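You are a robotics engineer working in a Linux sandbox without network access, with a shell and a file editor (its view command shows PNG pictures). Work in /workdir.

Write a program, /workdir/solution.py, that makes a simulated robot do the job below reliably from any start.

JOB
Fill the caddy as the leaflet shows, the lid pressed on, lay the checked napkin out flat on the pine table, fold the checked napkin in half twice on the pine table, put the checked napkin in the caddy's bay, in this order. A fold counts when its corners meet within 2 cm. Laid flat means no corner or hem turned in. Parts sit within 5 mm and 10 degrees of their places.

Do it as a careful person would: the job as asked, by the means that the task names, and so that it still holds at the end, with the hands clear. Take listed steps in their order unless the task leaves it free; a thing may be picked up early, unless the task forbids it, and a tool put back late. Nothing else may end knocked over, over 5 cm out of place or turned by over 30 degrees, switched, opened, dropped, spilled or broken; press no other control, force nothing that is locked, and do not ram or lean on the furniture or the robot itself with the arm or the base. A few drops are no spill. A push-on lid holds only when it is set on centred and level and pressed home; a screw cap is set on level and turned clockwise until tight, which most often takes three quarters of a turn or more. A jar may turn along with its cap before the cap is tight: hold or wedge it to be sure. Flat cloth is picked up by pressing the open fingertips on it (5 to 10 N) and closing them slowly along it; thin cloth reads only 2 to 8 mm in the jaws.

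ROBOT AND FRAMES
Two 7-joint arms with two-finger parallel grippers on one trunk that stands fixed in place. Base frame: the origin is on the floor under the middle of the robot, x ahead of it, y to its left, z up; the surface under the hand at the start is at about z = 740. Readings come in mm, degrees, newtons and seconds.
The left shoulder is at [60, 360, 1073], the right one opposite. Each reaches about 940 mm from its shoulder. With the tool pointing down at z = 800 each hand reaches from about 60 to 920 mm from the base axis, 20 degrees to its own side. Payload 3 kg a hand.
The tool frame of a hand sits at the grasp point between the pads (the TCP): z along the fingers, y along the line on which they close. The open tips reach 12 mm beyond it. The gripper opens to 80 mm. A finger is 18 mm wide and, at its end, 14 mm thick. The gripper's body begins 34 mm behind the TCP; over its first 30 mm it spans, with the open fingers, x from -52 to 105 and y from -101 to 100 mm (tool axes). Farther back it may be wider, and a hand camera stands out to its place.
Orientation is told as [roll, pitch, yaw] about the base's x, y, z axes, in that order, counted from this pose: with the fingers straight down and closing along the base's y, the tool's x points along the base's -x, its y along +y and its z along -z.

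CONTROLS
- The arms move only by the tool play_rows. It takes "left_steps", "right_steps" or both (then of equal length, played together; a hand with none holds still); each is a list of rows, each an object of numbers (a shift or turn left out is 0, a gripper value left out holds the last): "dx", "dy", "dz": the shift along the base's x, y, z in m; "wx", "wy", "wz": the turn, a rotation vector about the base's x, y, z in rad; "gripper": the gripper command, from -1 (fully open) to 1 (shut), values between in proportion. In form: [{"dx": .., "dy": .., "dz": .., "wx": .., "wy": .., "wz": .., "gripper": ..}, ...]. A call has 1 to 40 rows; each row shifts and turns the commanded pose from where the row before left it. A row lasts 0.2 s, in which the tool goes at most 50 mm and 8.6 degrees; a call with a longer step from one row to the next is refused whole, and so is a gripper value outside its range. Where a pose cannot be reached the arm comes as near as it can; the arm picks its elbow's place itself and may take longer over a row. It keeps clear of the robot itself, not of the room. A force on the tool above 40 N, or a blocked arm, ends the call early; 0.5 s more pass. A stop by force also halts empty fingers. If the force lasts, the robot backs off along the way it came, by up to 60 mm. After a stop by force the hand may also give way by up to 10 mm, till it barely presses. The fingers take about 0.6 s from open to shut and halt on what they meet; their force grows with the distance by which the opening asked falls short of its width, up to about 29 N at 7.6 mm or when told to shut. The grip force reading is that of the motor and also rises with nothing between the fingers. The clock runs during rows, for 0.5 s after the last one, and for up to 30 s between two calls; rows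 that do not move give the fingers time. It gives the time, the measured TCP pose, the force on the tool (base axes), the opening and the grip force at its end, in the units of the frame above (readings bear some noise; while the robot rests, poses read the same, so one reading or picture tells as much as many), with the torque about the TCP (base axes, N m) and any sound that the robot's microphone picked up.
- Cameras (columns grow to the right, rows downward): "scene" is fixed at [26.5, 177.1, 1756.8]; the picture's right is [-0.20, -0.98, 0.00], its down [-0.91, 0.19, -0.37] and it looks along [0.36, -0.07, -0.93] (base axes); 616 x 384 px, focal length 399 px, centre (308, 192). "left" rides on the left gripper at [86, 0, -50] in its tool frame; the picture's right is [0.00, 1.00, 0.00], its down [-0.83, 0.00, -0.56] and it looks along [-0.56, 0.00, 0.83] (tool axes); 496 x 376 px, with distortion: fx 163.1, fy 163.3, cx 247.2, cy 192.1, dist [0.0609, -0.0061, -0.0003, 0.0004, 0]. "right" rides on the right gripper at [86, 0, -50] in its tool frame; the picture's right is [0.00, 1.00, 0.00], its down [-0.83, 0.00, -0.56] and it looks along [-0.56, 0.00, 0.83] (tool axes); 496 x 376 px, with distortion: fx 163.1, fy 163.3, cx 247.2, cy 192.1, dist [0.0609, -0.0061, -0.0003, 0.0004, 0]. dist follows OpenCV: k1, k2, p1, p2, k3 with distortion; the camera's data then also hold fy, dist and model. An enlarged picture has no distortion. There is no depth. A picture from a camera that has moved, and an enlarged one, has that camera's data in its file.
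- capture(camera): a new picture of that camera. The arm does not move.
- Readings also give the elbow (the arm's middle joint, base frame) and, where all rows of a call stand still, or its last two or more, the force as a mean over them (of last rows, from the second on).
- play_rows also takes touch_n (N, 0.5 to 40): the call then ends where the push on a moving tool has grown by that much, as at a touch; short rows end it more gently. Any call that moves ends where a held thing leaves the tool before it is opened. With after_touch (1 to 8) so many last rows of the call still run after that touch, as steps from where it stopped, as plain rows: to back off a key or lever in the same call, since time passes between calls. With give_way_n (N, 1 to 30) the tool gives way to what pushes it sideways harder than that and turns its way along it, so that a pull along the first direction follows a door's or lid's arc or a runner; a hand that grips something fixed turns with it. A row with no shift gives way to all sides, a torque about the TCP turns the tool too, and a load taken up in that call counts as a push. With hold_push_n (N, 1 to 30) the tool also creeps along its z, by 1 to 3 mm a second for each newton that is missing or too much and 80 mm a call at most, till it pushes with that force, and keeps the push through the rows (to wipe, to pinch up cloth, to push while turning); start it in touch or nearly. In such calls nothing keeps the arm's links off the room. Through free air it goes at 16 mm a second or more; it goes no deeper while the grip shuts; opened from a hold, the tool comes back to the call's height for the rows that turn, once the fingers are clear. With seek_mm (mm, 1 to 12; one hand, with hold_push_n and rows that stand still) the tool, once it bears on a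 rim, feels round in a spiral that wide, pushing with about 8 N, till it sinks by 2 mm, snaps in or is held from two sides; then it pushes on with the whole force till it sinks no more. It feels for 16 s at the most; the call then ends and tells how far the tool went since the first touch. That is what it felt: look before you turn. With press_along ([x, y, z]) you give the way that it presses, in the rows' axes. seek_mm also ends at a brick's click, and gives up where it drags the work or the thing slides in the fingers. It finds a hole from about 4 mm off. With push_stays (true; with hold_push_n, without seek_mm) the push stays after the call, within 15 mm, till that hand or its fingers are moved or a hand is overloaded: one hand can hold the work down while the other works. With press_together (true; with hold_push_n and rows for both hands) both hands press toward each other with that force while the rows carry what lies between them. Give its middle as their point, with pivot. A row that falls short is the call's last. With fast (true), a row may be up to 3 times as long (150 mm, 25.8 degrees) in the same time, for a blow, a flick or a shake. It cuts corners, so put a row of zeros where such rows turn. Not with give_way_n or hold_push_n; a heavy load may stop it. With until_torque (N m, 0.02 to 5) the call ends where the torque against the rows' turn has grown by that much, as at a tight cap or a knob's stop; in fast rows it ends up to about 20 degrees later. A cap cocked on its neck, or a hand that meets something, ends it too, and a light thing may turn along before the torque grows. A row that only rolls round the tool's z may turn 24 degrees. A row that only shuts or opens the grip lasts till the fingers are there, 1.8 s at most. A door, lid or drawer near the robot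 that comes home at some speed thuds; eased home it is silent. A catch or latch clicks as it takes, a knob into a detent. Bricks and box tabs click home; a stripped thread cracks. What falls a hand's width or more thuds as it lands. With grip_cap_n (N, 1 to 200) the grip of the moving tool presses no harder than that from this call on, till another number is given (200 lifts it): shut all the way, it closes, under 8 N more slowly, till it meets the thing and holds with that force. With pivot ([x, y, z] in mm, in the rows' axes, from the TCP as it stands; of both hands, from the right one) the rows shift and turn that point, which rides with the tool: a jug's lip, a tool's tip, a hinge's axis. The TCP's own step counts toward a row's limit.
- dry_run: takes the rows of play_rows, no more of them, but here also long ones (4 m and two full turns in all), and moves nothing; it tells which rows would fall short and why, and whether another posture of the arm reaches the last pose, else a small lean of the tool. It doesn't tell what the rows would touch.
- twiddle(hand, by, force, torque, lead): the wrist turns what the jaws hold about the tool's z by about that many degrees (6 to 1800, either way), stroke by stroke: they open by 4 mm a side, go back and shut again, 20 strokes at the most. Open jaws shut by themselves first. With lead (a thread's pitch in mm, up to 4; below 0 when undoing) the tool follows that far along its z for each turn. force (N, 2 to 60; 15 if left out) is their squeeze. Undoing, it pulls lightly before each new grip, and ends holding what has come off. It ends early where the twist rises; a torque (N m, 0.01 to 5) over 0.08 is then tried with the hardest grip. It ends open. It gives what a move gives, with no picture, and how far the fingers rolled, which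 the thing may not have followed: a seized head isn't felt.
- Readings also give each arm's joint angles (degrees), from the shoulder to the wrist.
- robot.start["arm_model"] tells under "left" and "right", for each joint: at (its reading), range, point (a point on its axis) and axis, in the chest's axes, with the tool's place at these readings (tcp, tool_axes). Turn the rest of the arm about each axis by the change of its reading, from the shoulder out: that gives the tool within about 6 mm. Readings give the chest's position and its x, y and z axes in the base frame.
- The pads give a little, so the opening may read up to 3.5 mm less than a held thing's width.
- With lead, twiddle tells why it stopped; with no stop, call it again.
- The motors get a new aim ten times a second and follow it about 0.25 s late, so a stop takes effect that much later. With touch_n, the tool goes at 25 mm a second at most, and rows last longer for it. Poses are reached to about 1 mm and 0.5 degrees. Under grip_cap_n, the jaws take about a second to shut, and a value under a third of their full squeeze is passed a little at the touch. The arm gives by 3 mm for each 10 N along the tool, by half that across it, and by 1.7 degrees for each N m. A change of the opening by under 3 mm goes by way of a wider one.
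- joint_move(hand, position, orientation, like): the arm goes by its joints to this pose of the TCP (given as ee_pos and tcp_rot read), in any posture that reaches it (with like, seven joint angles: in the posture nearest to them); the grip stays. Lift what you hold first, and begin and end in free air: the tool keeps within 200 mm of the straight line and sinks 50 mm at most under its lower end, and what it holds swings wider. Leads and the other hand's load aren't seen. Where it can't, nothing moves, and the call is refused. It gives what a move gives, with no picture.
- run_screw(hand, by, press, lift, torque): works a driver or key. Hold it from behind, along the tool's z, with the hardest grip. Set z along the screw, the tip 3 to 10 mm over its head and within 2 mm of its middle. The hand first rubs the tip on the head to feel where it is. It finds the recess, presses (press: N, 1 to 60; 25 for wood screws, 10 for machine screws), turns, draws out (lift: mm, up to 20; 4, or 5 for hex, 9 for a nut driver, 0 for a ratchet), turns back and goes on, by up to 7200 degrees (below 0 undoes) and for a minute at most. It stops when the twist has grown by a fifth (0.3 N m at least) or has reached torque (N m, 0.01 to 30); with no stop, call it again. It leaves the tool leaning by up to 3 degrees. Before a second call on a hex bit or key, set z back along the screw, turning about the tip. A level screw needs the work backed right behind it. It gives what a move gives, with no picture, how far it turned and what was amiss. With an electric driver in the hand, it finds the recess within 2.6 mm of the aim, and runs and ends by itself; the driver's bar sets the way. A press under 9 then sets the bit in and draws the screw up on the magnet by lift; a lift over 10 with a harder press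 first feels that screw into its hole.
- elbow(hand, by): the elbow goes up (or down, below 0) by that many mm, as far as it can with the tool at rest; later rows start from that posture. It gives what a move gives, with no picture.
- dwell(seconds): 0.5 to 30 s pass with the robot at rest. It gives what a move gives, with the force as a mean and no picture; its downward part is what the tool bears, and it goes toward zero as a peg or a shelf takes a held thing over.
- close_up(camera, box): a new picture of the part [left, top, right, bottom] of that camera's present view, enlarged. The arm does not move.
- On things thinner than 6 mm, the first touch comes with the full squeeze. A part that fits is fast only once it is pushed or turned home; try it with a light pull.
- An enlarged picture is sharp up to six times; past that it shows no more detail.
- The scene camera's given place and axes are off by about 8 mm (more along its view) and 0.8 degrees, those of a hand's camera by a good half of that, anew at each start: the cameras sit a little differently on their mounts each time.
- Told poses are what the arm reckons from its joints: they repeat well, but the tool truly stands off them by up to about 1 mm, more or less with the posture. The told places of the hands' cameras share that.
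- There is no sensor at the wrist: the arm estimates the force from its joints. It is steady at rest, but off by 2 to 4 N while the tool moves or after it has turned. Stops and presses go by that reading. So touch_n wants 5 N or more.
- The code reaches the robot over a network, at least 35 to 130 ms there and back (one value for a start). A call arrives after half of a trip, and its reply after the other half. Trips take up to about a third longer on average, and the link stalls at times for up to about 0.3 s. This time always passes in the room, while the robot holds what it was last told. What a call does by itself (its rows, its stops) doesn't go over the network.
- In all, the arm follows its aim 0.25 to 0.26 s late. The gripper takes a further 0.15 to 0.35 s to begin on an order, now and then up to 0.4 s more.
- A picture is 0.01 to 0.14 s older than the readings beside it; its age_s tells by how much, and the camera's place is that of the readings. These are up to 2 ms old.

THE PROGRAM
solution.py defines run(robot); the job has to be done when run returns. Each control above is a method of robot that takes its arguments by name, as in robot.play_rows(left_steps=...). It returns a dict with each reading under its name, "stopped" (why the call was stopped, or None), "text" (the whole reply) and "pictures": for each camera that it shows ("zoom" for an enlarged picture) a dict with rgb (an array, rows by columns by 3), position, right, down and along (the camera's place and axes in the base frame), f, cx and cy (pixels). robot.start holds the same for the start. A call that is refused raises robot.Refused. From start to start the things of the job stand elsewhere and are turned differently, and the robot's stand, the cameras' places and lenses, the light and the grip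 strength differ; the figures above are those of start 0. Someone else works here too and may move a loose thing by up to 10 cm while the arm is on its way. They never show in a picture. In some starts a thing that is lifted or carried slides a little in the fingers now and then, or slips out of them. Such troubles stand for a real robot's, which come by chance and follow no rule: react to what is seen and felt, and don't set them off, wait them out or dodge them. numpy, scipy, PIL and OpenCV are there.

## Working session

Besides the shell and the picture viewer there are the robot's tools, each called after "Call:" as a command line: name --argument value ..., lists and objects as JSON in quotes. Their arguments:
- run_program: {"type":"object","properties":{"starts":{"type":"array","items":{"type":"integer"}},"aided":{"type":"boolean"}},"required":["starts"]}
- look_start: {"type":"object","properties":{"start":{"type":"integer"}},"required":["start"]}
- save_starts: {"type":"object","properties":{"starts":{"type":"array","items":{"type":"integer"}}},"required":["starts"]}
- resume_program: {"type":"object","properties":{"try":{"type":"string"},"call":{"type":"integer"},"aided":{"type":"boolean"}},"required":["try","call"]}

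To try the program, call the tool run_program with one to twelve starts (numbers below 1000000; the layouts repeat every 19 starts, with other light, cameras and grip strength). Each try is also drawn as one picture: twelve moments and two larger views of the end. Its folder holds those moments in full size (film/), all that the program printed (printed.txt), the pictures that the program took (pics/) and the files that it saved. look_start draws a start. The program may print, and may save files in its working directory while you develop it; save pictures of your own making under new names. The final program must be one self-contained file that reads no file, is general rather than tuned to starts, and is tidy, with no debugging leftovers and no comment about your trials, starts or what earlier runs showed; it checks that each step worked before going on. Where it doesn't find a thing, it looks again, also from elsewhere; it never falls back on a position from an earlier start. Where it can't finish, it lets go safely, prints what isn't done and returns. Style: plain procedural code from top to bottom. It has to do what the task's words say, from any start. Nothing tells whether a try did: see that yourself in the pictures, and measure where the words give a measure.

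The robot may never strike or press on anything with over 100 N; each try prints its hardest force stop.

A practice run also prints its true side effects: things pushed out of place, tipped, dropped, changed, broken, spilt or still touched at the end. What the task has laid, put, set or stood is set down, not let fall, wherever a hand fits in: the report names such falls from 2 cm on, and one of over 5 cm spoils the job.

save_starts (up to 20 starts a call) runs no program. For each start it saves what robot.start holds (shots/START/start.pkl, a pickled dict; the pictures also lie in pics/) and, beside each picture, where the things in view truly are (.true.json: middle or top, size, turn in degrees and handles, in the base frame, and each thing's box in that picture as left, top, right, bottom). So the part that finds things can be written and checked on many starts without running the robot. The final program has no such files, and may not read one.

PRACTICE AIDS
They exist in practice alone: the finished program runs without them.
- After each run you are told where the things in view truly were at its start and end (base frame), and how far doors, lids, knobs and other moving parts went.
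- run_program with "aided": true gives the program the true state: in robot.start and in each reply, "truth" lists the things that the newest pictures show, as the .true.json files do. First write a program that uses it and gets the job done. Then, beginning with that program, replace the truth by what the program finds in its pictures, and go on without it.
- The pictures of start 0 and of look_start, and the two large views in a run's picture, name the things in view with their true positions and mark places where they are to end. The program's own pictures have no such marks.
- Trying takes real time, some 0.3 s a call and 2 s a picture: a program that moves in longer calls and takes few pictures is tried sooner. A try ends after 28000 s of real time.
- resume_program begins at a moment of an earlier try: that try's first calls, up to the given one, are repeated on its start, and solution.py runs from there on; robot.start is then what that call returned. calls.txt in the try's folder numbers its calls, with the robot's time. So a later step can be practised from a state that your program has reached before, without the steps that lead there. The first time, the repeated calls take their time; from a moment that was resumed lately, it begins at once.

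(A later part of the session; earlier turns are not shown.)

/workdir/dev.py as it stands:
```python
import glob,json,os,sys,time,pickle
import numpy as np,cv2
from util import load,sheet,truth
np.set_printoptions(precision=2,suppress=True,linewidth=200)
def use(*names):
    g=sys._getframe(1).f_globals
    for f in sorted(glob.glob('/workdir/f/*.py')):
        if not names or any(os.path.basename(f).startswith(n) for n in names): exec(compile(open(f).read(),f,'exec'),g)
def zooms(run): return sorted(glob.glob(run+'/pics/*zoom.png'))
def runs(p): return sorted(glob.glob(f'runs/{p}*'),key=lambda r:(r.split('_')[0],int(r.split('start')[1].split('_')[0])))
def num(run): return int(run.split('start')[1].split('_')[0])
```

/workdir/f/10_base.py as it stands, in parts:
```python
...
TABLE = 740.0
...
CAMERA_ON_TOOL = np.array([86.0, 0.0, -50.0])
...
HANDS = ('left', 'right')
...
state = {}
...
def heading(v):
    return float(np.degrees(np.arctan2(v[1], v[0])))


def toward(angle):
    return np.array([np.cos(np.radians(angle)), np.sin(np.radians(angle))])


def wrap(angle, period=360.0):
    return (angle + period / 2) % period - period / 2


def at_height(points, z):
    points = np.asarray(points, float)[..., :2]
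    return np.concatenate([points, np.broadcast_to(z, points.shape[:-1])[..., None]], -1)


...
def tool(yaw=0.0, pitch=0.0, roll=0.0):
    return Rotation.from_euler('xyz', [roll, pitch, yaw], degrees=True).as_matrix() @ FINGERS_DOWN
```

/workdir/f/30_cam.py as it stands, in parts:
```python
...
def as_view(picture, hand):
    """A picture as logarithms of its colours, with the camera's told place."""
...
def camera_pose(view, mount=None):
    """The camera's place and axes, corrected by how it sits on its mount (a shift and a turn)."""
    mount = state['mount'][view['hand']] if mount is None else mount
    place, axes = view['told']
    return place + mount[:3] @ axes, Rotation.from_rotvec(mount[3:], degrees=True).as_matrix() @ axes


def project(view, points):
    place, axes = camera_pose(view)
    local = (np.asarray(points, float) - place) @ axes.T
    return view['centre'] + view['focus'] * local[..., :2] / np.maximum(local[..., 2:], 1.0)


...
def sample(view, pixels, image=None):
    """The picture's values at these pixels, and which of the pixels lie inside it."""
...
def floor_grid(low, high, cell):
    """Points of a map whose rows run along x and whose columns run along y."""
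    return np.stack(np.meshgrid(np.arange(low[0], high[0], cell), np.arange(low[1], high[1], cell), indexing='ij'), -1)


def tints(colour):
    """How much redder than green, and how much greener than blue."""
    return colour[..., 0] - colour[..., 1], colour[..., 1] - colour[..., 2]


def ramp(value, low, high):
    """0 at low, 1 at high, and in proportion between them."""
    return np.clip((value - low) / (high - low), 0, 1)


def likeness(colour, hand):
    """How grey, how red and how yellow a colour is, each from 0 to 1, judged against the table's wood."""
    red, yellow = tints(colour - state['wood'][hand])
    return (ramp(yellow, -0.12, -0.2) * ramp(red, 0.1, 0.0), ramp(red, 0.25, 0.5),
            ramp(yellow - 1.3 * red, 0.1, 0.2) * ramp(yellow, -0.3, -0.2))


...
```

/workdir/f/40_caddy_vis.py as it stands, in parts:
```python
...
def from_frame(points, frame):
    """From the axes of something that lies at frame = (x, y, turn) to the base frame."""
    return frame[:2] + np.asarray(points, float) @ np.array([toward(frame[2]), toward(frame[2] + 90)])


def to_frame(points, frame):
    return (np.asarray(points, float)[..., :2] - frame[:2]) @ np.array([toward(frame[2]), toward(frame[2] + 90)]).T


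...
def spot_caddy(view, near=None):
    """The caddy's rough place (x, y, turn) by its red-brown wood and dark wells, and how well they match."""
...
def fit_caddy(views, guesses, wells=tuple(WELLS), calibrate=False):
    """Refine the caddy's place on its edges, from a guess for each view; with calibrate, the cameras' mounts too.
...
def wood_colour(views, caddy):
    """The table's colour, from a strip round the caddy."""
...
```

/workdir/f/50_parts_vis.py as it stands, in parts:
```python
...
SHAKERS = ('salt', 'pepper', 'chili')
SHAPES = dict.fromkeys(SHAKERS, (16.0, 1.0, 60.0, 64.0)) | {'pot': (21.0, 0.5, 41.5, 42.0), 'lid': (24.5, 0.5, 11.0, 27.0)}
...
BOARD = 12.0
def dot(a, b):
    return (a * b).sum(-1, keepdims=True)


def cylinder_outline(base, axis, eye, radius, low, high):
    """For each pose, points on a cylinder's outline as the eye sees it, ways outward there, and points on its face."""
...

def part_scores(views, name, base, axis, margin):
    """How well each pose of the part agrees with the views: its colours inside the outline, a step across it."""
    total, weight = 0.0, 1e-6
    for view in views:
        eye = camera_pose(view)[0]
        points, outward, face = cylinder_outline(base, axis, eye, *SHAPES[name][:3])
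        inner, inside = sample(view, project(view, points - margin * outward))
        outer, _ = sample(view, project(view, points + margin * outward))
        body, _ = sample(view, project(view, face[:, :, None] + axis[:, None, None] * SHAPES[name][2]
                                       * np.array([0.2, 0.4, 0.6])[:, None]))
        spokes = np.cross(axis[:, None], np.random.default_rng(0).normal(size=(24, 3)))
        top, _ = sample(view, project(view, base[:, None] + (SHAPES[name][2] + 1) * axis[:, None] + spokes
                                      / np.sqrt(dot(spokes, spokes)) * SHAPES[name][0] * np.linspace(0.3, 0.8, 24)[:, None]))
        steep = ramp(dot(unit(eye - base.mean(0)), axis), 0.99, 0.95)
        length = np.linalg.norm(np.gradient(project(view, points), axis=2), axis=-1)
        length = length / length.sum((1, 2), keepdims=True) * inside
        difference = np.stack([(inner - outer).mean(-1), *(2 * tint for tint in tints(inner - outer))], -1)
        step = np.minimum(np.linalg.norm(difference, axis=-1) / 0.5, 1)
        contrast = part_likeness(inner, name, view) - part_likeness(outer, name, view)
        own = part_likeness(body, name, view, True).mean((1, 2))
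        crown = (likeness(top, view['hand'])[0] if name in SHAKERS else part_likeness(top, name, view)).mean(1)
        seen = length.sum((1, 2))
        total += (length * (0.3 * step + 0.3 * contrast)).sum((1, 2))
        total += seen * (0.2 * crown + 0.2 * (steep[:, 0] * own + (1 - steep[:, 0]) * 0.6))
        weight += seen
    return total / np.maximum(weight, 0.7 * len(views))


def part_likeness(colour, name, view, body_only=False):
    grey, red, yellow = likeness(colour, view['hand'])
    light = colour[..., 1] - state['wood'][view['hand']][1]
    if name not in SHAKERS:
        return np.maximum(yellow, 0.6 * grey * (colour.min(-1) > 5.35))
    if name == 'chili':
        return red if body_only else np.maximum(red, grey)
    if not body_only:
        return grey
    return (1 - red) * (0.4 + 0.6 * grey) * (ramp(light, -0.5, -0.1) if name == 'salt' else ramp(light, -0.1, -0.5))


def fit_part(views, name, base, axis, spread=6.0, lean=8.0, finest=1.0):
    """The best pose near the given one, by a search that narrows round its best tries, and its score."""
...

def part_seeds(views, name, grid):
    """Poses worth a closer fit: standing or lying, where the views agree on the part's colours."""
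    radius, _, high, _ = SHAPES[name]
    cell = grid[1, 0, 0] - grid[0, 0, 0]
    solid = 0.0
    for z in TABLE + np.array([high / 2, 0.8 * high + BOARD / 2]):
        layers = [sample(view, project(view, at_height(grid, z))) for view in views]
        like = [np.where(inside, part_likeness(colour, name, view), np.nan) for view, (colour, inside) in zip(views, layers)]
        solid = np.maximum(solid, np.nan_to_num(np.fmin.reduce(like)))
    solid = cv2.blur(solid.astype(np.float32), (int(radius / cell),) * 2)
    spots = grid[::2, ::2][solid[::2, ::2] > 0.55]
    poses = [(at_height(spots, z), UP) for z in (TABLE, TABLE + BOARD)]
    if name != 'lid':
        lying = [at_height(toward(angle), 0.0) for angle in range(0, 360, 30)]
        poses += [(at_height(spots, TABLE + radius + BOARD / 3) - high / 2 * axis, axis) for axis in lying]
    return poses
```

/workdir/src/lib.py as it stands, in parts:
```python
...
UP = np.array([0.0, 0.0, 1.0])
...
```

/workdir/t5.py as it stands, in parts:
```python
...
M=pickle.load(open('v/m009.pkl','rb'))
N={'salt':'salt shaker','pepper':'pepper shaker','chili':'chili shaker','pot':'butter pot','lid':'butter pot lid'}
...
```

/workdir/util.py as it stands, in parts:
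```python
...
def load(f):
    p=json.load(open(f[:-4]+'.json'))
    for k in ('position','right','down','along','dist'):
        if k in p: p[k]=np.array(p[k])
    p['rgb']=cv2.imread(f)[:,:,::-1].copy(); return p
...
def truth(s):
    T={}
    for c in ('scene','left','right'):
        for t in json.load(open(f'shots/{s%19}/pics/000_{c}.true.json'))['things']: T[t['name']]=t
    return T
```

View /workdir/v/a.png

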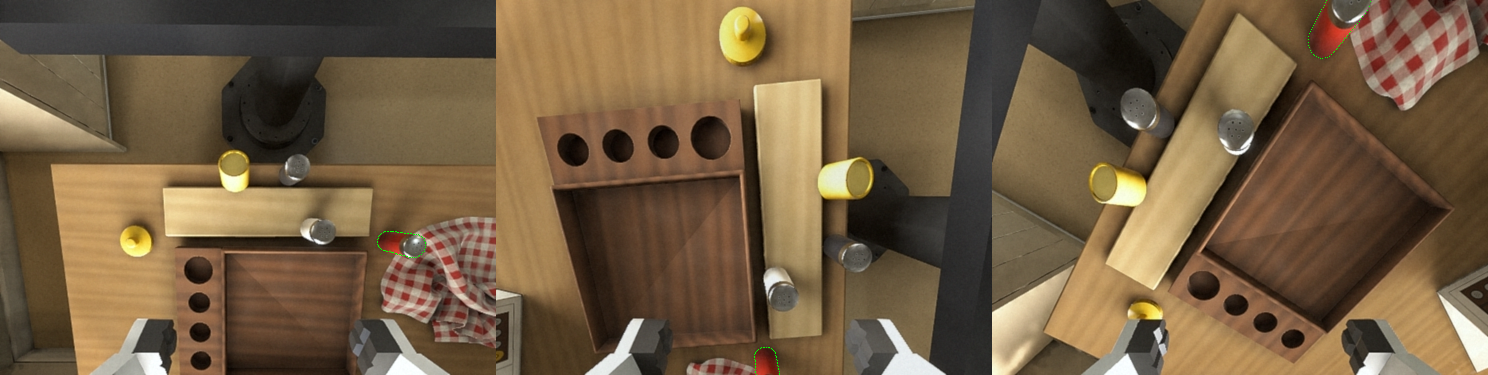

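```bash
cd /workdir && python3 - <<'EOF'
import pickle,numpy as np
for s in range(19):
    d=pickle.load(open(f'shots/{s}/start.pkl','rb')); print(s,np.round(d['left_ee_pos']),np.round(d['right_ee_pos']),end=' ; ')
print(); print(list(d.keys())); print(d['arm_model']['right']['range'],d['arm_model']['right']['at'])
EOF
sed -n 1,12p runs/009_start0/calls.txt | cut -c1-200; grep -h -i "stopped" runs/00[2-8]*/printed.txt | cut -c1-220 | sort | uniq | head -8
```

```text
0 [ 463.  432. 1073.] [ 553.   36. 1045.] ; 1 [ 572.  332. 1038.] [ 595. -186. 1044.] ; 2 [ 504.  270. 1056.] [ 626. -174. 1043.] ; 3 [ 607.  285. 1073.] [ 629. -219. 1042.] ; 4 [ 524.  396. 1035.] [ 656. -129. 1067.] ; 5 [ 502.  353. 1038.] [ 661. -203. 1013.] ; 6 [ 568.  307. 1060.] [ 566. -200. 1072.] ; 7 [ 434.  368. 1049.] [ 640. -130. 1014.] ; 8 [ 420.  302. 1069.] [ 656. -159.  991.] ; 9 [499. 180. 990.] [ 645. -256. 1074.] ; 10 [508. 153. 995.] [ 499. -214. 1054.] ; 11 [ 513.  308. 1044.] [ 637. -118. 1035.] ; 12 [ 524.  367. 1018.] [482. -60. 996.] ; 13 [ 445.  502. 1021.] [539.  25. 994.] ; 14 [ 553.  411. 1043.] [ 546. -147.  994.] ; 15 [ 590.  322. 1000.] [ 504. -103. 1056.] ; 16 [ 504.  224. 1080.] [ 616. -196. 1056.] ; 17 [ 506.  297. 1043.] [ 408.  -50. 1056.] ; 18 [ 525.  240. 1003.] [ 543. -184.  986.] ; 
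['stopped', 'text', 't', 'left_ee_pos', 'left_tcp_rot', 'left_contact_force', 'left_ft_torque', 'left_finger_gap', 'left_finger_force', 'left_joint angles', 'left_elbow', 'right_ee_pos', 'right_tcp_rot', 'right_contact_force', 'right_ft_torque', 'right_finger_gap', 'right_finger_force', 'right_joint angles', 'right_elbow', 'chest position', 'chest axes', 'pictures', 'arm_model']
[[-164.0, 164.0], [-99.0, 99.0], [-164.0, 164.0], [6.0, 174.0], [-164.0, 164.0], [-33.0, 179.0], [-209.0, 119.0]] [15.05, 0.47, 4.95, 131.5, -0.06, 48.05, 20.01]
1 2.1 s play_rows
2 2.3 s close_up
3 2.4 s close_up
4 2.5 s close_up
5 2.7 s close_up
6 2.8 s close_up
7 3.0 s close_up
8 6.5 s play_rows
9 6.7 s close_up
10 6.8 s close_up
11 11.0 s play_rows
12 11.1 s close_up
dict_keys(['stopped', 'text', 't', 'left_ee_pos', 'left_tcp_rot', 'left_contact_force', 'left_ft_torque', 'left_finger_gap', 'left_finger_force', 'left_joint angles', 'left_elbow', 'right_ee_pos', 'right_tcp_rot', 'right
shut t 8.1 [419.2, 308.5, 753.7] [-0.4, -0.1, -45.9] F [0.5, -0.8, 3.8] gap 39.9 0.1 stopped in row 5 (left hand): the force on the tool passed its limit at 40 N (the readings are from after the stop); the commanded pose
stopped: stopped in row 1 (right hand): the force on the tool passed its limit at 41 N (the readings are from after the stop); the commanded pose is now the measured one
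stopped: stopped in row 3 (left hand): the force on the tool passed its limit at 40 N (the readings are from after the stop); the commanded pose is now the measured one
stopped: stopped in row 4 (left hand): the force on the tool changed by as much as was asked; the commanded pose now lies on the row's line, as far along as the tool got
stretch t 27.9 [598.6, 38.3, 1105.4] [1.4, -1.5, 45.6] F [-1.2, 13.8, -3.5] gap 2.0 26.0 stopped in row 1 (right hand): the force on the tool passed its limit at 41 N (the readings are from after the stop); the commanded
stretch t 27.9 [604.0, 282.4, 1101.7] [-1.1, -1.1, -45.8] F [1.4, -8.7, 1.3] gap 2.0 25.3 stopped in row 1 (right hand): the force on the tool passed its limit at 41 N (the readings are from after the stop); the commande
touch t 4.3 [479.6, 302.6, 754.1] [0.0, -0.1, -46.4] F [-0.4, 0.6, 0.6] gap 29.9 0.1 stopped in row 4 (left hand): the force on the tool changed by as much as was asked; the commanded pose now lies on the row's line, as 
```

```bash
cd /workdir && cat > f/20_motion.py <<'EOF'
# ---------------------------------------------------------------- moving

class GiveUp(Exception):
    """A step of the job cannot be finished."""


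def call(control, **arguments):
    reply = getattr(state['robot'], control)(**arguments)
    if 'left_ee_pos' in reply:
        state['reading'] = reply
    note(control, reply)  #D
    return reply


def position(hand):
    return np.array(state['reading'][hand + '_ee_pos'], float)


def orientation(hand):
    return tool(*state['reading'][hand + '_tcp_rot'][::-1])


def opening(hand):
    return state['reading'][hand + '_finger_gap']


def bearing(hand, point):
    """The direction from the hand's shoulder to a point: the yaw at which its wrist is at ease there."""
    return heading(np.asarray(point)[:2] - SHOULDER[hand])


def row(shift=(0, 0, 0), spin=(0, 0, 0), gap=None):
    values = dict(zip(('dx', 'dy', 'dz', 'wx', 'wy', 'wz'), map(float, [*np.divide(shift, 1000), *spin])))
    return values if gap is None else dict(values, gripper=float(np.clip(1 - gap / 40, -1, 1)))


def rows_through(legs, step, spin):
    """Rows for each hand. A leg maps hands to (place, orientation, gap); what is left out or None stays."""
    hands = sorted({hand for leg in legs for hand in leg})
    poses = {hand: (position(hand), orientation(hand)) for hand in hands}
    rows = {hand: [] for hand in hands}
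    for leg in legs:
        changes = {}
        for hand in hands:
            place, turned, gap = (*leg.get(hand, ()), None, None, None)[:3]
            place = poses[hand][0] if place is None else np.asarray(place, float)
            turned = poses[hand][1] if turned is None else turned
            changes[hand] = (place - poses[hand][0], Rotation.from_matrix(turned @ poses[hand][1].T).as_rotvec(), gap)
            poses[hand] = (place, turned)
        count = max(max(np.linalg.norm(shift) / step, np.degrees(np.linalg.norm(twist)) / spin)
                    for shift, twist, _ in changes.values())
        count = max(1, int(np.ceil(count)))
        for hand, (shift, twist, gap) in changes.items():
            rows[hand] += [row(shift / count, twist / count, gap)] * count
    return rows, poses


def go(legs, step=45.0, spin=8.4, **options):
    """Move through the legs; tells whether the hands arrived."""
    rows, poses = rows_through(legs, step, spin)
    for first in range(0, max(map(len, rows.values())), 40):
        if call('play_rows', **{hand + '_steps': rows[hand][first:first + 40] for hand in rows}, **options)['stopped']:
            return False
    return all(np.linalg.norm(position(hand) - place) < 8 and np.trace(turned @ orientation(hand).T) > 2.99
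               for hand, (place, turned) in poses.items())


def move(hand, place=None, turned=None, gap=None, **options):
    return go([{hand: (place, turned, gap)}], **options)


def in_reach(legs):
    """Whether a dry run gets through these legs."""
    rows, _ = rows_through(legs, 400.0, 60.0)
    try:
        reply = call('dry_run', **{hand + '_steps': steps for hand, steps in rows.items()})
    except state['robot'].Refused:
        return False
    return not any('fall short' in key for key in reply)


def reach_strain(hand, place, turned):
    """How far the wrist would be from where the arm holds it with ease; 0 well within reach."""
    wrist = place - 210 * turned[:, 2]
    stretch = np.linalg.norm(wrist - at_height(SHOULDER[hand], 1073.0))
    roll = wrap(heading(turned[:, 1]) - 90 - bearing(hand, wrist) - 45)
    return max(0, 330 - stretch, stretch - 770) + 3 * max(0, abs(roll) - 135)


def way_to(hand, place, turned, gap=None, clear=TABLE + 110):
    """Legs to a pose: up to a clear height, across with the wrist turning the way that it can, and down."""
    here, now = position(hand), orientation(hand)
    legs = [{hand: (at_height(here, clear),)}] if here[2] < clear - 5 else []
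    start, end = at_height(here, max(here[2], clear)), at_height(place, max(place[2], clear))
    rolls = [wrap(heading(axes[:, 1]) - 90 - bearing(hand, point) - 45) + bearing(hand, point) + 45
             for point, axes in ((here, now), (place, turned))]
    if abs(rolls[1] - rolls[0]) > 120:
        legs.append({hand: ((start + end) / 2, tool(np.mean(rolls)))})
    legs.append({hand: (end, turned, gap)})
    return legs + ([{hand: (place,)}] if end[2] > place[2] else [])


def set_gap(hands, gap):
    call('play_rows', **{hand + '_steps': [row(gap=gap), row()] for hand in hands})


def park(hand):
    side = 1 if hand == 'left' else -1
    go(way_to(hand, np.array([400.0, 520.0 * side, 1030.0]), tool(10 * side), clear=TABLE + 160))


EOF
cat >> f/30_cam.py <<'EOF'
def wide_view(hand):
    """All that the hand's camera sees clear of the fingers."""
    return as_view(call('close_up', camera=hand, box=[70, 0, 426, 270])['pictures']['zoom'], hand)


def close_view(hand, point, radius):
    """An enlarged picture of a ball round the point."""
    lens = state['robot'].start['pictures'][hand]
    turned = orientation(hand)
    right, down, along = (turned @ np.array([[0, 1, 0], [-0.83, 0, -0.56], [-0.56, 0, 0.83]]).T).T
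    way = point - position(hand) - turned @ CAMERA_ON_TOOL
    depth = max(way @ along, 30.0)
    size = np.array([248.0, 188.0])
    half = size * np.clip(1.15 * lens['f'] * radius * np.linalg.norm(way) / depth ** 2 / 188, 0.17, 0.72)
    middle = np.clip(np.array([lens['cx'], lens['cy']]) + lens['f'] * np.array([way @ right, way @ down]) / depth,
                     half, 2 * size - half)
    box = [int(value) for value in (*(middle - half), *(middle + half))]
    return as_view(call('close_up', camera=hand, box=box)['pictures']['zoom'], hand)


def viewpoint(hand, point, yaw, distance, slant):
    """A pose, in reach if there is one, from which the camera sees the point slanting so far from straight down."""
    poses = []
    for swing in (0, 15, -15, 30, -30):
        eye = point + distance * (np.cos(np.radians(slant)) * UP - np.sin(np.radians(slant)) * at_height(toward(yaw + swing), 0))
        for pitch in np.array([0, 10, -10, 20]) + 25 - slant:
            turned = tool(yaw + swing, pitch)
            place = eye - turned @ CAMERA_ON_TOOL
            poses.append((reach_strain(hand, place, turned) + 0.01 * len(poses), place, turned))
    return min(poses, key=lambda pose: pose[0])[1:]


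EOF
cat > f/05_debug.py <<'EOF'
import time  #D
def log(*a):  #D
    with open('log.txt', 'a') as f: print('%6.1f' % state['reading']['t'], *[np.round(x, 2).tolist() if isinstance(x, (np.ndarray, float, np.floating)) else x for x in a], file=f)  #D
def note(control, reply):  #D
    state['n'] = state.get('n', 0) + 1  #D
    if 'truth' in reply: state.setdefault('truth', {}).update({t['name']: t for t in reply['truth']})  #D
    if control == 'dry_run':  #D
        if any('fall short' in k for k in reply): log('   dry', reply['text'][:200].replace('\n', ' '))  #D
    elif control != 'close_up':  #D
        extra = {k: v for k, v in reply.items() if not k.startswith(('left_', 'right_', 'chest')) and k not in ('t', 'text', 'pictures', 'truth', 'stopped')}  #D
        s = ' '.join('%s%s%s F%s g%s' % (h[0].upper(), reply[h + '_ee_pos'], reply[h + '_tcp_rot'], reply[h + '_contact_force'], reply[h + '_finger_gap']) for h in ('left', 'right') if state.get('was' + h) != (reply[h + '_ee_pos'], reply[h + '_finger_gap']))  #D
        for h in ('left', 'right'): state['was' + h] = (reply[h + '_ee_pos'], reply[h + '_finger_gap'])  #D
        log('   #%d' % state['n'], s.replace(', ', ','), (reply['stopped'] or '')[:160], extra or '')  #D
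def keep(tag, **data):  #D
    import pickle; state['kept'] = state.get('kept', 0) + 1  #D
    def slim(x): return {k: slim(v) for k, v in x.items() if k != 'colour'} if isinstance(x, dict) else [slim(v) for v in x] if isinstance(x, list) else x  #D
    pickle.dump(slim(dict(data, state={k: v for k, v in state.items() if k not in ('robot', 'reading')})), open('k%02d_%s.pkl' % (state['kept'], tag), 'wb'))  #D
EOF
python3 - <<'EOF'
s=open('/workdir/f/50_parts_vis.py').read()
s=s[:s.index('def part_seeds')]
s+='''def spot_part(views, name, middle, taken=()):
    """The likeliest pose of the part, standing or lying, round the middle and off the taken places, and its score."""
    radius, _, high, _ = SHAPES[name]
    cell = 4.0
    grid = floor_grid(middle - [380, 480], middle + [280, 480], cell)
    solid = 0.0
    for z in TABLE + np.array([high / 3, high / 3 + BOARD]):
        layers = [sample(view, project(view, at_height(grid, z))) for view in views]
        like = [np.where(inside, part_likeness(colour, name, view), np.nan) for view, (colour, inside) in zip(views, layers)]
        solid = np.maximum(solid, np.nan_to_num(np.fmin.reduce(like)).astype(np.float32))
    solid = cv2.blur(solid, (5, 5))
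    for place in taken:
        solid[np.linalg.norm(grid - place[:2], axis=-1) < 25] = 0
    rim = solid - cv2.blur(solid, (19, 19))
    spots = grid[(solid > 0.45) & (rim > 0.2)]
    spots = spots[::1 + len(spots) // 500]
    if not len(spots):
        return None, None, 0.0
    seeds = [(at_height(spots, z), UP) for z in (TABLE, TABLE + BOARD)]
    if name != 'lid':
        lying = [at_height(toward(angle), 0.0) for angle in range(0, 360, 30)]
        seeds += [(at_height(spots[::4], TABLE + radius + BOARD / 3) - high / 2 * axis, axis) for axis in lying]
    bases = np.concatenate([base for base, _ in seeds])
    axes = np.concatenate([np.broadcast_to(axis, base.shape) for base, axis in seeds])
    scores = part_scores(views, name, bases, axes, 4.0) + 0.03 * axes[:, 2]
    fits = []
    for _ in range(3):
        best = np.argmax(scores)
        fits.append(fit_part(views, name, bases[best], axes[best], 5.0, 10.0, 1.5))
        scores[(np.linalg.norm(bases - bases[best], axis=1) < 30) & (axes @ axes[best] > 0.5)] = -1
    return max(fits, key=lambda fit: fit[2] + 0.03 * fit[1][2])


'''
open('/workdir/f/50_parts_vis.py','w').write(s)
EOF
cat > t6.py <<'EOF'
from t5 import *
for run in runs('009'):
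    Z=zooms(run); T=truth(num(run)); state['mount']={'right':M[num(run)]}
    c=np.array(T['supper caddy']['centre'][:2]+[T['supper caddy']['yaw']+180.])
    V=[as_view(load(Z[i]),'right') for i in (0,6,8,10)]
    state['wood']={'right':wood_colour(V[:4],c)}
    out=''
    for n in N:
        t=time.time(); b,a,s=spot_part(V,n,c[:2])
        e=b+a*SHAPES[n][3]/2-T[N[n]]['centre']
        out+=' | %s %4.0f t%2.0f/%2.0f s%.2f'%(n[:3],np.linalg.norm(e),np.degrees(np.arccos(a[2])),T[N[n]]['tilt'],s)
    print(num(run),out,round(time.time()-t,2))
EOF
python3 t6.py
```

```text
0  | sal  162 t 2/ 0 s0.68 | pep    2 t 2/ 0 s0.86 | chi  103 t 2/ 0 s0.68 | pot  436 t39/ 0 s0.74 | lid    1 t 7/ 0 s0.90 1.2
1  | sal    2 t 1/ 0 s0.85 | pep    4 t 4/ 0 s0.78 | chi    2 t 3/ 0 s0.82 | pot    2 t19/20 s0.92 | lid    2 t 3/ 0 s0.90 0.97
2  | sal    2 t 1/ 0 s0.89 | pep    3 t 3/ 0 s0.84 | chi  192 t 2/ 0 s0.78 | pot    1 t 2/ 0 s0.91 | lid    2 t16/16 s0.93 1.13
3  | sal    3 t 1/ 1 s0.78 | pep    3 t 1/ 0 s0.82 | chi    4 t 1/ 0 s0.68 | pot    4 t 2/ 0 s0.98 | lid    5 t24/20 s0.93 1.11
4  | sal    1 t 2/ 0 s0.92 | pep  142 t 2/ 0 s0.78 | chi    2 t 3/ 0 s0.89 | pot    4 t 5/ 0 s0.91 | lid    1 t 7/ 0 s0.91 1.08
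5  | sal    4 t 0/ 0 s0.88 | pep    2 t 1/ 0 s0.86 | chi    3 t 4/ 0 s0.86 | pot    3 t25/23 s0.87 | lid    3 t 5/ 0 s0.88 1.11
6  | sal  404 t38/ 0 s0.67 | pep  505 t26/ 0 s0.51 | chi    2 t 2/ 0 s0.87 | pot  231 t18/ 0 s0.76 | lid    5 t17/ 0 s0.88 1.15
7  | sal    4 t 1/ 0 s0.90 | pep  218 t 1/ 0 s0.77 | chi    4 t 3/ 0 s0.90 | pot    2 t 2/ 0 s0.94 | lid    1 t 3/ 0 s0.92 1.06
8  | sal    3 t 1/ 0 s0.89 | pep    3 t 1/ 0 s0.82 | chi  187 t 1/ 0 s0.71 | pot    1 t 4/ 0 s0.87 | lid    1 t 4/ 0 s0.92 1.02
9  | sal    2 t 2/ 2 s0.85 | pep    3 t 3/ 0 s0.82 | chi    1 t 4/ 0 s0.80 | pot    1 t 2/ 0 s0.91 | lid  194 t 7/ 0 s0.69 1.12
```

```bash
cd /workdir && python3 - <<'EOF'
s=open('/workdir/f/50_parts_vis.py').read()
a=s.index('def part_scores'); b=s.index('def part_likeness')
s=s[:a]+'''def part_scores(views, name, base, axis, margin):
    """How well each pose of the part agrees with the views: a step across its outline, its colours inside it."""
    radius, low, high, _ = SHAPES[name]
    spokes = np.cross(axis[:, None], np.random.default_rng(0).normal(size=(24, 3)))
    crown = base[:, None] + (high + 1) * axis[:, None]
    crown = crown + spokes / np.sqrt(dot(spokes, spokes)) * radius * np.linspace(0.3, 0.8, 24)[:, None]
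    shape, seen, colour, flank = np.zeros((4, len(base)))
    for view in views:
        eye = camera_pose(view)[0]
        points, outward, face = cylinder_outline(base, axis, eye, radius, low, high)
        inner, inside = sample(view, project(view, points - margin * outward))
        if not inside.any():
            continue
        outer, _ = sample(view, project(view, points + margin * outward))
        top, _ = sample(view, project(view, crown))
        body, _ = sample(view, project(view, face[:, :, None] + axis[:, None, None] * high * np.array([[0.2], [0.4], [0.6]])))
        length = np.linalg.norm(np.gradient(project(view, points), axis=2), axis=-1) + 1e-6
        length = length / length.sum((1, 2), keepdims=True) * inside
        difference = np.stack([(inner - outer).mean(-1), *(2 * tint for tint in tints(inner - outer))], -1)
        step = np.minimum(np.linalg.norm(difference, axis=-1) / 0.5, 1)
        contrast = part_likeness(inner, name, view) - part_likeness(outer, name, view)
        top = likeness(top, view['hand'])[0] if name in SHAKERS else part_likeness(top, name, view)
        share = length.sum((1, 2))
        aslant = share ** 4 * ramp(dot(eye - base, axis)[:, 0] / np.linalg.norm(eye - base, axis=1), 0.98, 0.9)
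        shape += 0.375 * (length * (step + contrast)).sum((1, 2)) + 0.25 * share * top.mean(1)
        colour += aslant * part_likeness(body, name, view, True).mean((1, 2))
        seen, flank = seen + share, flank + aslant
    return shape / np.maximum(seen, min(len(views), 1.5)) * (0.4 + 0.6 * (colour + 0.05) / (flank + 0.1))


'''+s[b:]
open('/workdir/f/50_parts_vis.py','w').write(s)
EOF
cat > f/60_fill.py <<'EOF'
# ---------------------------------------------------------------- filling the caddy

WELL_FLOOR = TABLE + 6
GRIP_HEIGHT = dict.fromkeys(SHAKERS, 50.0) | {'pot': 37.0, 'lid': 26.0}
GRIP_WIDTH = dict.fromkeys(SHAKERS, 32.0) | {'pot': 42.0, 'lid': 13.0}


def wells_middle():
    return at_height(from_frame([WELLS['pot'][0], 0.0], state['caddy']), WELL_TOP)


def find_caddy(hand):
    """Look for the caddy from above, from one place after another."""
    for eye in ((460, -110, 1100), (460, 130, 1100), (460, -330, 1100), (640, -110, 1110)):
        turned = tool(0, 20 if eye[0] < 600 else 0)
        go(way_to(hand, eye - turned @ CAMERA_ON_TOOL, turned, 80))
        caddy, match = spot_caddy(wide_view(hand))
        log('spot caddy', caddy, match)  #D
        if match > 0.38:
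            state['caddy'] = caddy
            return
    raise GiveUp('the caddy was not found')


def calibrate(hand):
    """See the wells from three sides, and fit both the caddy's place and how the camera sits on its mount."""
    for _ in range(3):
        middle, views = wells_middle(), []
        sides = ((-55, 230, 25), (10, 170, 12), (95, 210, 25)) if hand == 'right' else ((-45, 260, 35), (5, 230, 35), (55, 260, 40))
        for swing, distance, slant in sides:
            go(way_to(hand, *viewpoint(hand, middle, bearing(hand, middle) + swing, distance, slant), 80))
            views.append(close_view(hand, middle, 125))
        guesses = [spot_caddy(view, state['caddy'])[0] for view in views]
        caddy, share = fit_caddy(views, guesses, free_wells(), calibrate=True)
        log('calibrated', hand, caddy, share, state['mount'][hand])  #D
        keep('cal', views=views)  #D
        if share > 0.4:
            state['caddy'], state['wood'][hand] = caddy, wood_colour(views, caddy)
            return
        state['mount'][hand] = np.zeros(6)
        find_caddy(hand)
    raise GiveUp(f'the {hand} camera could not be set right on the caddy')


def free_wells():
    return tuple(name for name in WELLS if name not in state['placed'])


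def survey(hand, reach_out):
    """Find all parts that are not yet in the caddy, from three places in a row."""
    views = []
    middle = state['caddy'][:2]
    for side in sorted((-190, 0, 190), key=lambda side: side * (middle[1] - position(hand)[1])):
        eye = np.array([max(middle[0] + reach_out, 340), middle[1] + side, 1080])
        turned = tool(0, 15 if reach_out < 0 else 5)
        go(way_to(hand, eye - turned @ CAMERA_ON_TOOL, turned, 80))
        for box in ([0, 20, 290, 240], [206, 20, 496, 240]):
            views.append(as_view(call('close_up', camera=hand, box=box)['pictures']['zoom'], hand))
    keep('survey', views=views)  #D
    taken = [seat(name) for name in state['placed']]
    state['loose'] = {}
    for name in SHAPES:
        if name not in state['placed']:
            base, axis, score = spot_part(views, name, middle, taken)
            log('survey', name, base, axis, score)  #D
            if score > 0.5:
                state['loose'][name] = (base, axis)
    state['survey'] = views


def seat(name):
    """Where the part's base belongs."""
    if name == 'lid':
        return seat('pot') + (SHAPES['pot'][3] - 8) * UP
    return at_height(from_frame(WELLS[name][:2], state['caddy']), WELL_FLOOR)


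def inspect(hand, name, base, axis):
    """Look at a part closely from two sides; gives the views and the part's pose and score."""
    middle, views = base + axis * SHAPES[name][3] / 2, []
    facing = bearing(hand, middle)
    for swing in sorted((-40, 40), key=lambda swing: abs(wrap(facing + swing - heading(orientation(hand)[:, 1]) + 90))):
        go(way_to(hand, *viewpoint(hand, middle, facing + swing, 215, 33), 80))
        views.append(close_view(hand, middle, 62))
    base, axis, score = fit_part(views, name, base, axis, 5.0, 8.0, 0.6)
    log('inspect', name, base, axis, score)  #D
    keep('insp', views=views, name=name, base=base, axis=axis)  #D
    return views, base, axis, score


def hand_points(gap):
    """Points on the fingers and under the gripper's body, in the tool's axes."""
    fingers = [(x, side * (gap / 2 + out * (14 + (12 - z) / 4)), z)
               for x in (-9, 0, 9) for side in (-1, 1) for out in (0, 0.5, 1) for z in (12, 0, -12, -24)]
    body = [(x, y, z) for x in np.linspace(-52, 105, 12) for y in np.linspace(-101, 101, 15) for z in (-34, -64)]
    return np.array(fingers + body)


def clearance(points, ignore):
    """The least distance from these points to the table, the board's height, the caddy and the other parts."""
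    local = to_frame(points, state['caddy'])
    beside = (np.abs(local) - CADDY_HALF).max(1)
    wall = np.abs((np.abs(local - BAY) - 107.5).max(1)) - 3.5
    block = np.maximum(beside, local[:, 0] + 75)
    gaps = [points[:, 2] - TABLE - BOARD + 8, np.maximum(wall, points[:, 2] - TABLE - 30), np.maximum(block, points[:, 2] - WELL_TOP)]
    parts = state['loose'] | {name: (seat(name), UP) for name in state['placed']}
    for name, (base, axis) in parts.items():
        if name not in ignore:
            rise = (points - base) @ axis
            away = np.linalg.norm(points - base - rise[:, None] * axis, axis=1)
            gaps.append(np.maximum(away - SHAPES[name][0], np.abs(rise - SHAPES[name][3] / 2) - SHAPES[name][3] / 2))
    return np.min(gaps)


def cloth_under(points):
    """The share of these places that the survey shows covered by the napkin's red checks."""
    shares = []
    for view in state['survey']:
        colour, inside = sample(view, project(view, at_height(points, TABLE + 20)[None]))
        if inside.all():
            shares.append(likeness(colour, view['hand'])[1].mean())
    return min(shares, default=0.0)


def hand_poses(hand, name, base, axis, leans, gap):
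    """Ways to hold the part at this pose that are clear and in reach, the best first: (place, orientation, lean)."""
    place = base + GRIP_HEIGHT[name] * axis
    upright = Rotation.align_vectors([axis], [UP])[0].as_matrix()
    points, poses = hand_points(gap), []
    for lean in leans:
        for yaw in range(0, 360, 10):
            turned = upright @ tool(yaw, lean)
            spots = place + points @ turned.T
            room = clearance(spots, {name, 'pot'} if name == 'lid' and 'pot' in state['placed'] else {name})
            if room > 1 and turned[2, 2] < -0.2:
                ease = abs(wrap(heading(turned[:, 1]) - 90 - bearing(hand, place)))
                cost = (2 * reach_strain(hand, place, turned) + 1.5 * abs(lean) + 0.1 * ease + 4 * max(0, 12 - room)
                        + 60 * cloth_under(spots[:72]))
                poses.append((cost, place, turned, lean))
    for _, place, turned, lean in sorted(poses, key=lambda pose: pose[0])[:25]:
        if in_reach(way_to(hand, place + 70 * UP, turned) + [{hand: (place - 4 * UP,)}]):
            yield place, turned, lean


def holds(hand, name):
    return abs(opening(hand) - GRIP_WIDTH[name] + 1) < 4


def pick_part(hand, name):
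    """Take the part from where it was seen; gives how far the tool leans from its axis, or None if that failed."""
    views, base, axis, score = inspect(hand, name, *state['loose'].pop(name))
    if score < 0.55:
        return None
    if axis[2] > np.cos(np.radians(8)):
        base, axis, score = fit_part(views, name, base + (axis - UP) * SHAPES[name][2] / 2, UP, 1.5, 0.0, 0.6)
    gap = GRIP_WIDTH[name] + 22
    leans = (0, 10, -10, 20, -20, 30, -30, 40, -40) if axis[2] > 0.6 else (75, -75, 65, -65)
    place, turned, lean = next(hand_poses(hand, name, base, axis, leans, gap), (None,) * 3)
    if place is None:
        return None
    back = -turned[:, 2]
    if not go(way_to(hand, place + (SHAPES[name][3] - GRIP_HEIGHT[name] + 32) * back, turned, 80)):
        return None
    views.append(close_view(hand, base + axis * SHAPES[name][3] / 2, 50))
    if part_scores(views[-1:], name, base[None], axis[None], 2.5)[0] < 0.45:
        log('moved?', part_scores(views[-1:], name, base[None], axis[None], 2.5)[0])  #D
        return None
    base, axis, score = fit_part(views, name, base, axis, 1.5, 0.0 if axis[2] > 0.9999 else 2.0, 0.6)
    log('final', name, base, axis, score, 'lean', lean)  #D
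    keep('fin', views=views, name=name, base=base, axis=axis)  #D
    place = base + GRIP_HEIGHT[name] * axis
    if go([{hand: (None, None, gap)}, {hand: (place + 25 * back, turned)}], step=12) and move(hand, place, turned, touch_n=8):
        set_gap([hand], 0)
        if holds(hand, name):
            state['held'] = ((base - position(hand)) @ orientation(hand), axis @ orientation(hand))
            return lean
    set_gap([hand], gap)
    move(hand, position(hand) + 60 * back, step=20)
    return None


def carry_height(name, start, end):
    """How high the held part's base must be to pass over all that lies between two places."""
    top = TABLE + 30 if name != 'lid' else WELL_FLOOR + SHAPES['pot'][3]
    way = np.linspace(start[:2], end[:2], 30)
    for other, (base, _) in (state['loose'] | {other: (seat(other), UP) for other in state['placed']}).items():
        if np.linalg.norm(way - base[:2], axis=1).min() < 65:
            top = max(top, base[2] + SHAPES[other][3])
    return top + 12


def recheck_caddy(hand):
    """Confirm the caddy's place from where the hand is; tells whether it is known."""
    view = close_view(hand, wells_middle(), 130)
    caddy, share = fit_caddy([view], [state['caddy']], free_wells())
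    log('recheck', caddy - state['caddy'], share)  #D
    keep('re', views=[view])  #D
    if share > 0.25:
        state['caddy'] = caddy
    return share > 0.25


def seat_part(hand, name, lean):
    """Carry the held part to its seat and set it in; tells whether it went in as deep as it should."""
    place, turned, _ = next(hand_poses(hand, name, seat(name), UP, (lean,), GRIP_WIDTH[name] + 10), (None,) * 3)
    if place is None:
        return False
    height = carry_height(name, position(hand), place) + GRIP_HEIGHT[name]
    move(hand, at_height(position(hand), height), step=20)
    if not go(way_to(hand, at_height(place, height), turned, clear=height), step=30) or not holds(hand, name):
        return False
    recheck_caddy(hand)
    keep('held', views=[close_view(hand, position(hand) - 25 * UP, 50)], name=name, pose=(position(hand), orientation(hand)))  #D
    place = seat(name) - turned @ state['held'][0]
    depth = 8 if name == 'lid' else WELL_TOP - WELL_FLOOR
    move(hand, place + (depth + 6) * UP, turned, step=20)
    move(hand, place + (depth + 5) * UP, turned)
    log('aim', place)  #D
    move(hand, place - 4 * UP, turned, touch_n=7)
    if name == 'lid' or position(hand)[2] > place[2] + 4:
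        call('play_rows', **{hand + '_steps': [row()] * 5}, hold_push_n=25 if name == 'lid' else 10, seek_mm=4, press_along=[0, 0, -1])
        log(state['reading']['text'][-300:])  #D
    done = position(hand)[2] < place[2] + 4
    log('seated', name, position(hand) - place)  #D
    set_gap([hand], GRIP_WIDTH[name] + 10)
    move(hand, position(hand) - 50 * orientation(hand)[:, 2], step=20)
    return done


def fill_caddy():
    hand = 'right'
    for name in SHAPES:
        for attempt in range(3):
            if name not in state['loose']:
                survey(hand, -160 if attempt < 2 else 60)
            lean = pick_part(hand, name) if name in state['loose'] else None
            if lean is not None:
                seat_part(hand, name, lean)
                state['placed'].append(name)
                inspect(hand, name, seat(name), UP); log('   seat', seat(name))  #D
                break


EOF
cat > f/90_main.py <<'EOF'
def run(robot):
    state.update(robot=robot, reading=robot.start, placed=[], loose={}, wood={},
                 mount={hand: np.zeros(6) for hand in HANDS})
    try:
        park('left')
        find_caddy('right')
        calibrate('right')
        fill_caddy()
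    except GiveUp as reason:
        print('Not done:', reason)
EOF
cat > mk.sh <<'EOF'
#!/bin/bash
# mk.sh [main file] : dev build;  mk.sh final : without the #D lines
cd /workdir
if [ "$1" = final ]; then cat f/[1-9]*.py | grep -v '#D$' > solution.py
else cat f/10_base.py f/05_debug.py f/[2-8]*.py ${1:-f/90_main.py} > solution.py; fi
python3 -c "import solution" && wc -l solution.py; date
EOF
chmod +x mk.sh; ./mk.sh; python3 t6.py
```

```text
766 solution.py
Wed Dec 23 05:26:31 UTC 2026
0  | sal  433 t15/ 0 s0.63 | pep    2 t 2/ 0 s0.78 | chi    0 t 2/ 0 s0.88 | pot  435 t33/ 0 s0.63 | lid    2 t12/ 0 s0.87 0.58
1  | sal    2 t 2/ 0 s0.78 | pep    4 t 4/ 0 s0.73 | chi    2 t 2/ 0 s0.77 | pot    2 t19/20 s0.88 | lid    2 t 3/ 0 s0.86 0.86
2  | sal    3 t 2/ 0 s0.88 | pep    3 t 4/ 0 s0.74 | chi    4 t 2/ 0 s0.78 | pot    1 t 2/ 0 s0.90 | lid    2 t16/16 s0.90 0.86
3  | sal    3 t 1/ 1 s0.69 | pep    4 t 2/ 0 s0.71 | chi    3 t 2/ 0 s0.66 | pot    4 t 2/ 0 s0.97 | lid    6 t24/20 s0.90 0.89
4  | sal    1 t 2/ 0 s0.92 | pep    2 t 3/ 0 s0.72 | chi    2 t 3/ 0 s0.85 | pot    5 t 2/ 0 s0.91 | lid    1 t 8/ 0 s0.88 0.94
5  | sal    4 t 1/ 0 s0.85 | pep    2 t 1/ 0 s0.83 | chi    3 t 4/ 0 s0.81 | pot    3 t25/23 s0.78 | lid    3 t 5/ 0 s0.84 0.93
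6  | sal  435 t16/ 0 s0.61 | pep  293 t84/ 0 s0.43 | chi    2 t 1/ 0 s0.88 | pot  229 t28/ 0 s0.76 | lid    3 t 3/ 0 s0.85 0.76
7  | sal    4 t 2/ 0 s0.87 | pep   14 t 3/ 0 s0.67 | chi    4 t 3/ 0 s0.86 | pot    2 t 1/ 0 s0.92 | lid    1 t 3/ 0 s0.90 0.91
8  | sal    4 t 2/ 0 s0.84 | pep    3 t 1/ 0 s0.74 | chi    8 t 2/ 0 s0.64 | pot    1 t 4/ 0 s0.83 | lid    1 t 4/ 0 s0.88 0.84
9  | sal    2 t 3/ 2 s0.79 | pep    3 t 4/ 0 s0.78 | chi    3 t 1/ 0 s0.80 | pot    1 t 2/ 0 s0.87 | lid    3 t 2/ 0 s0.82 0.83
```

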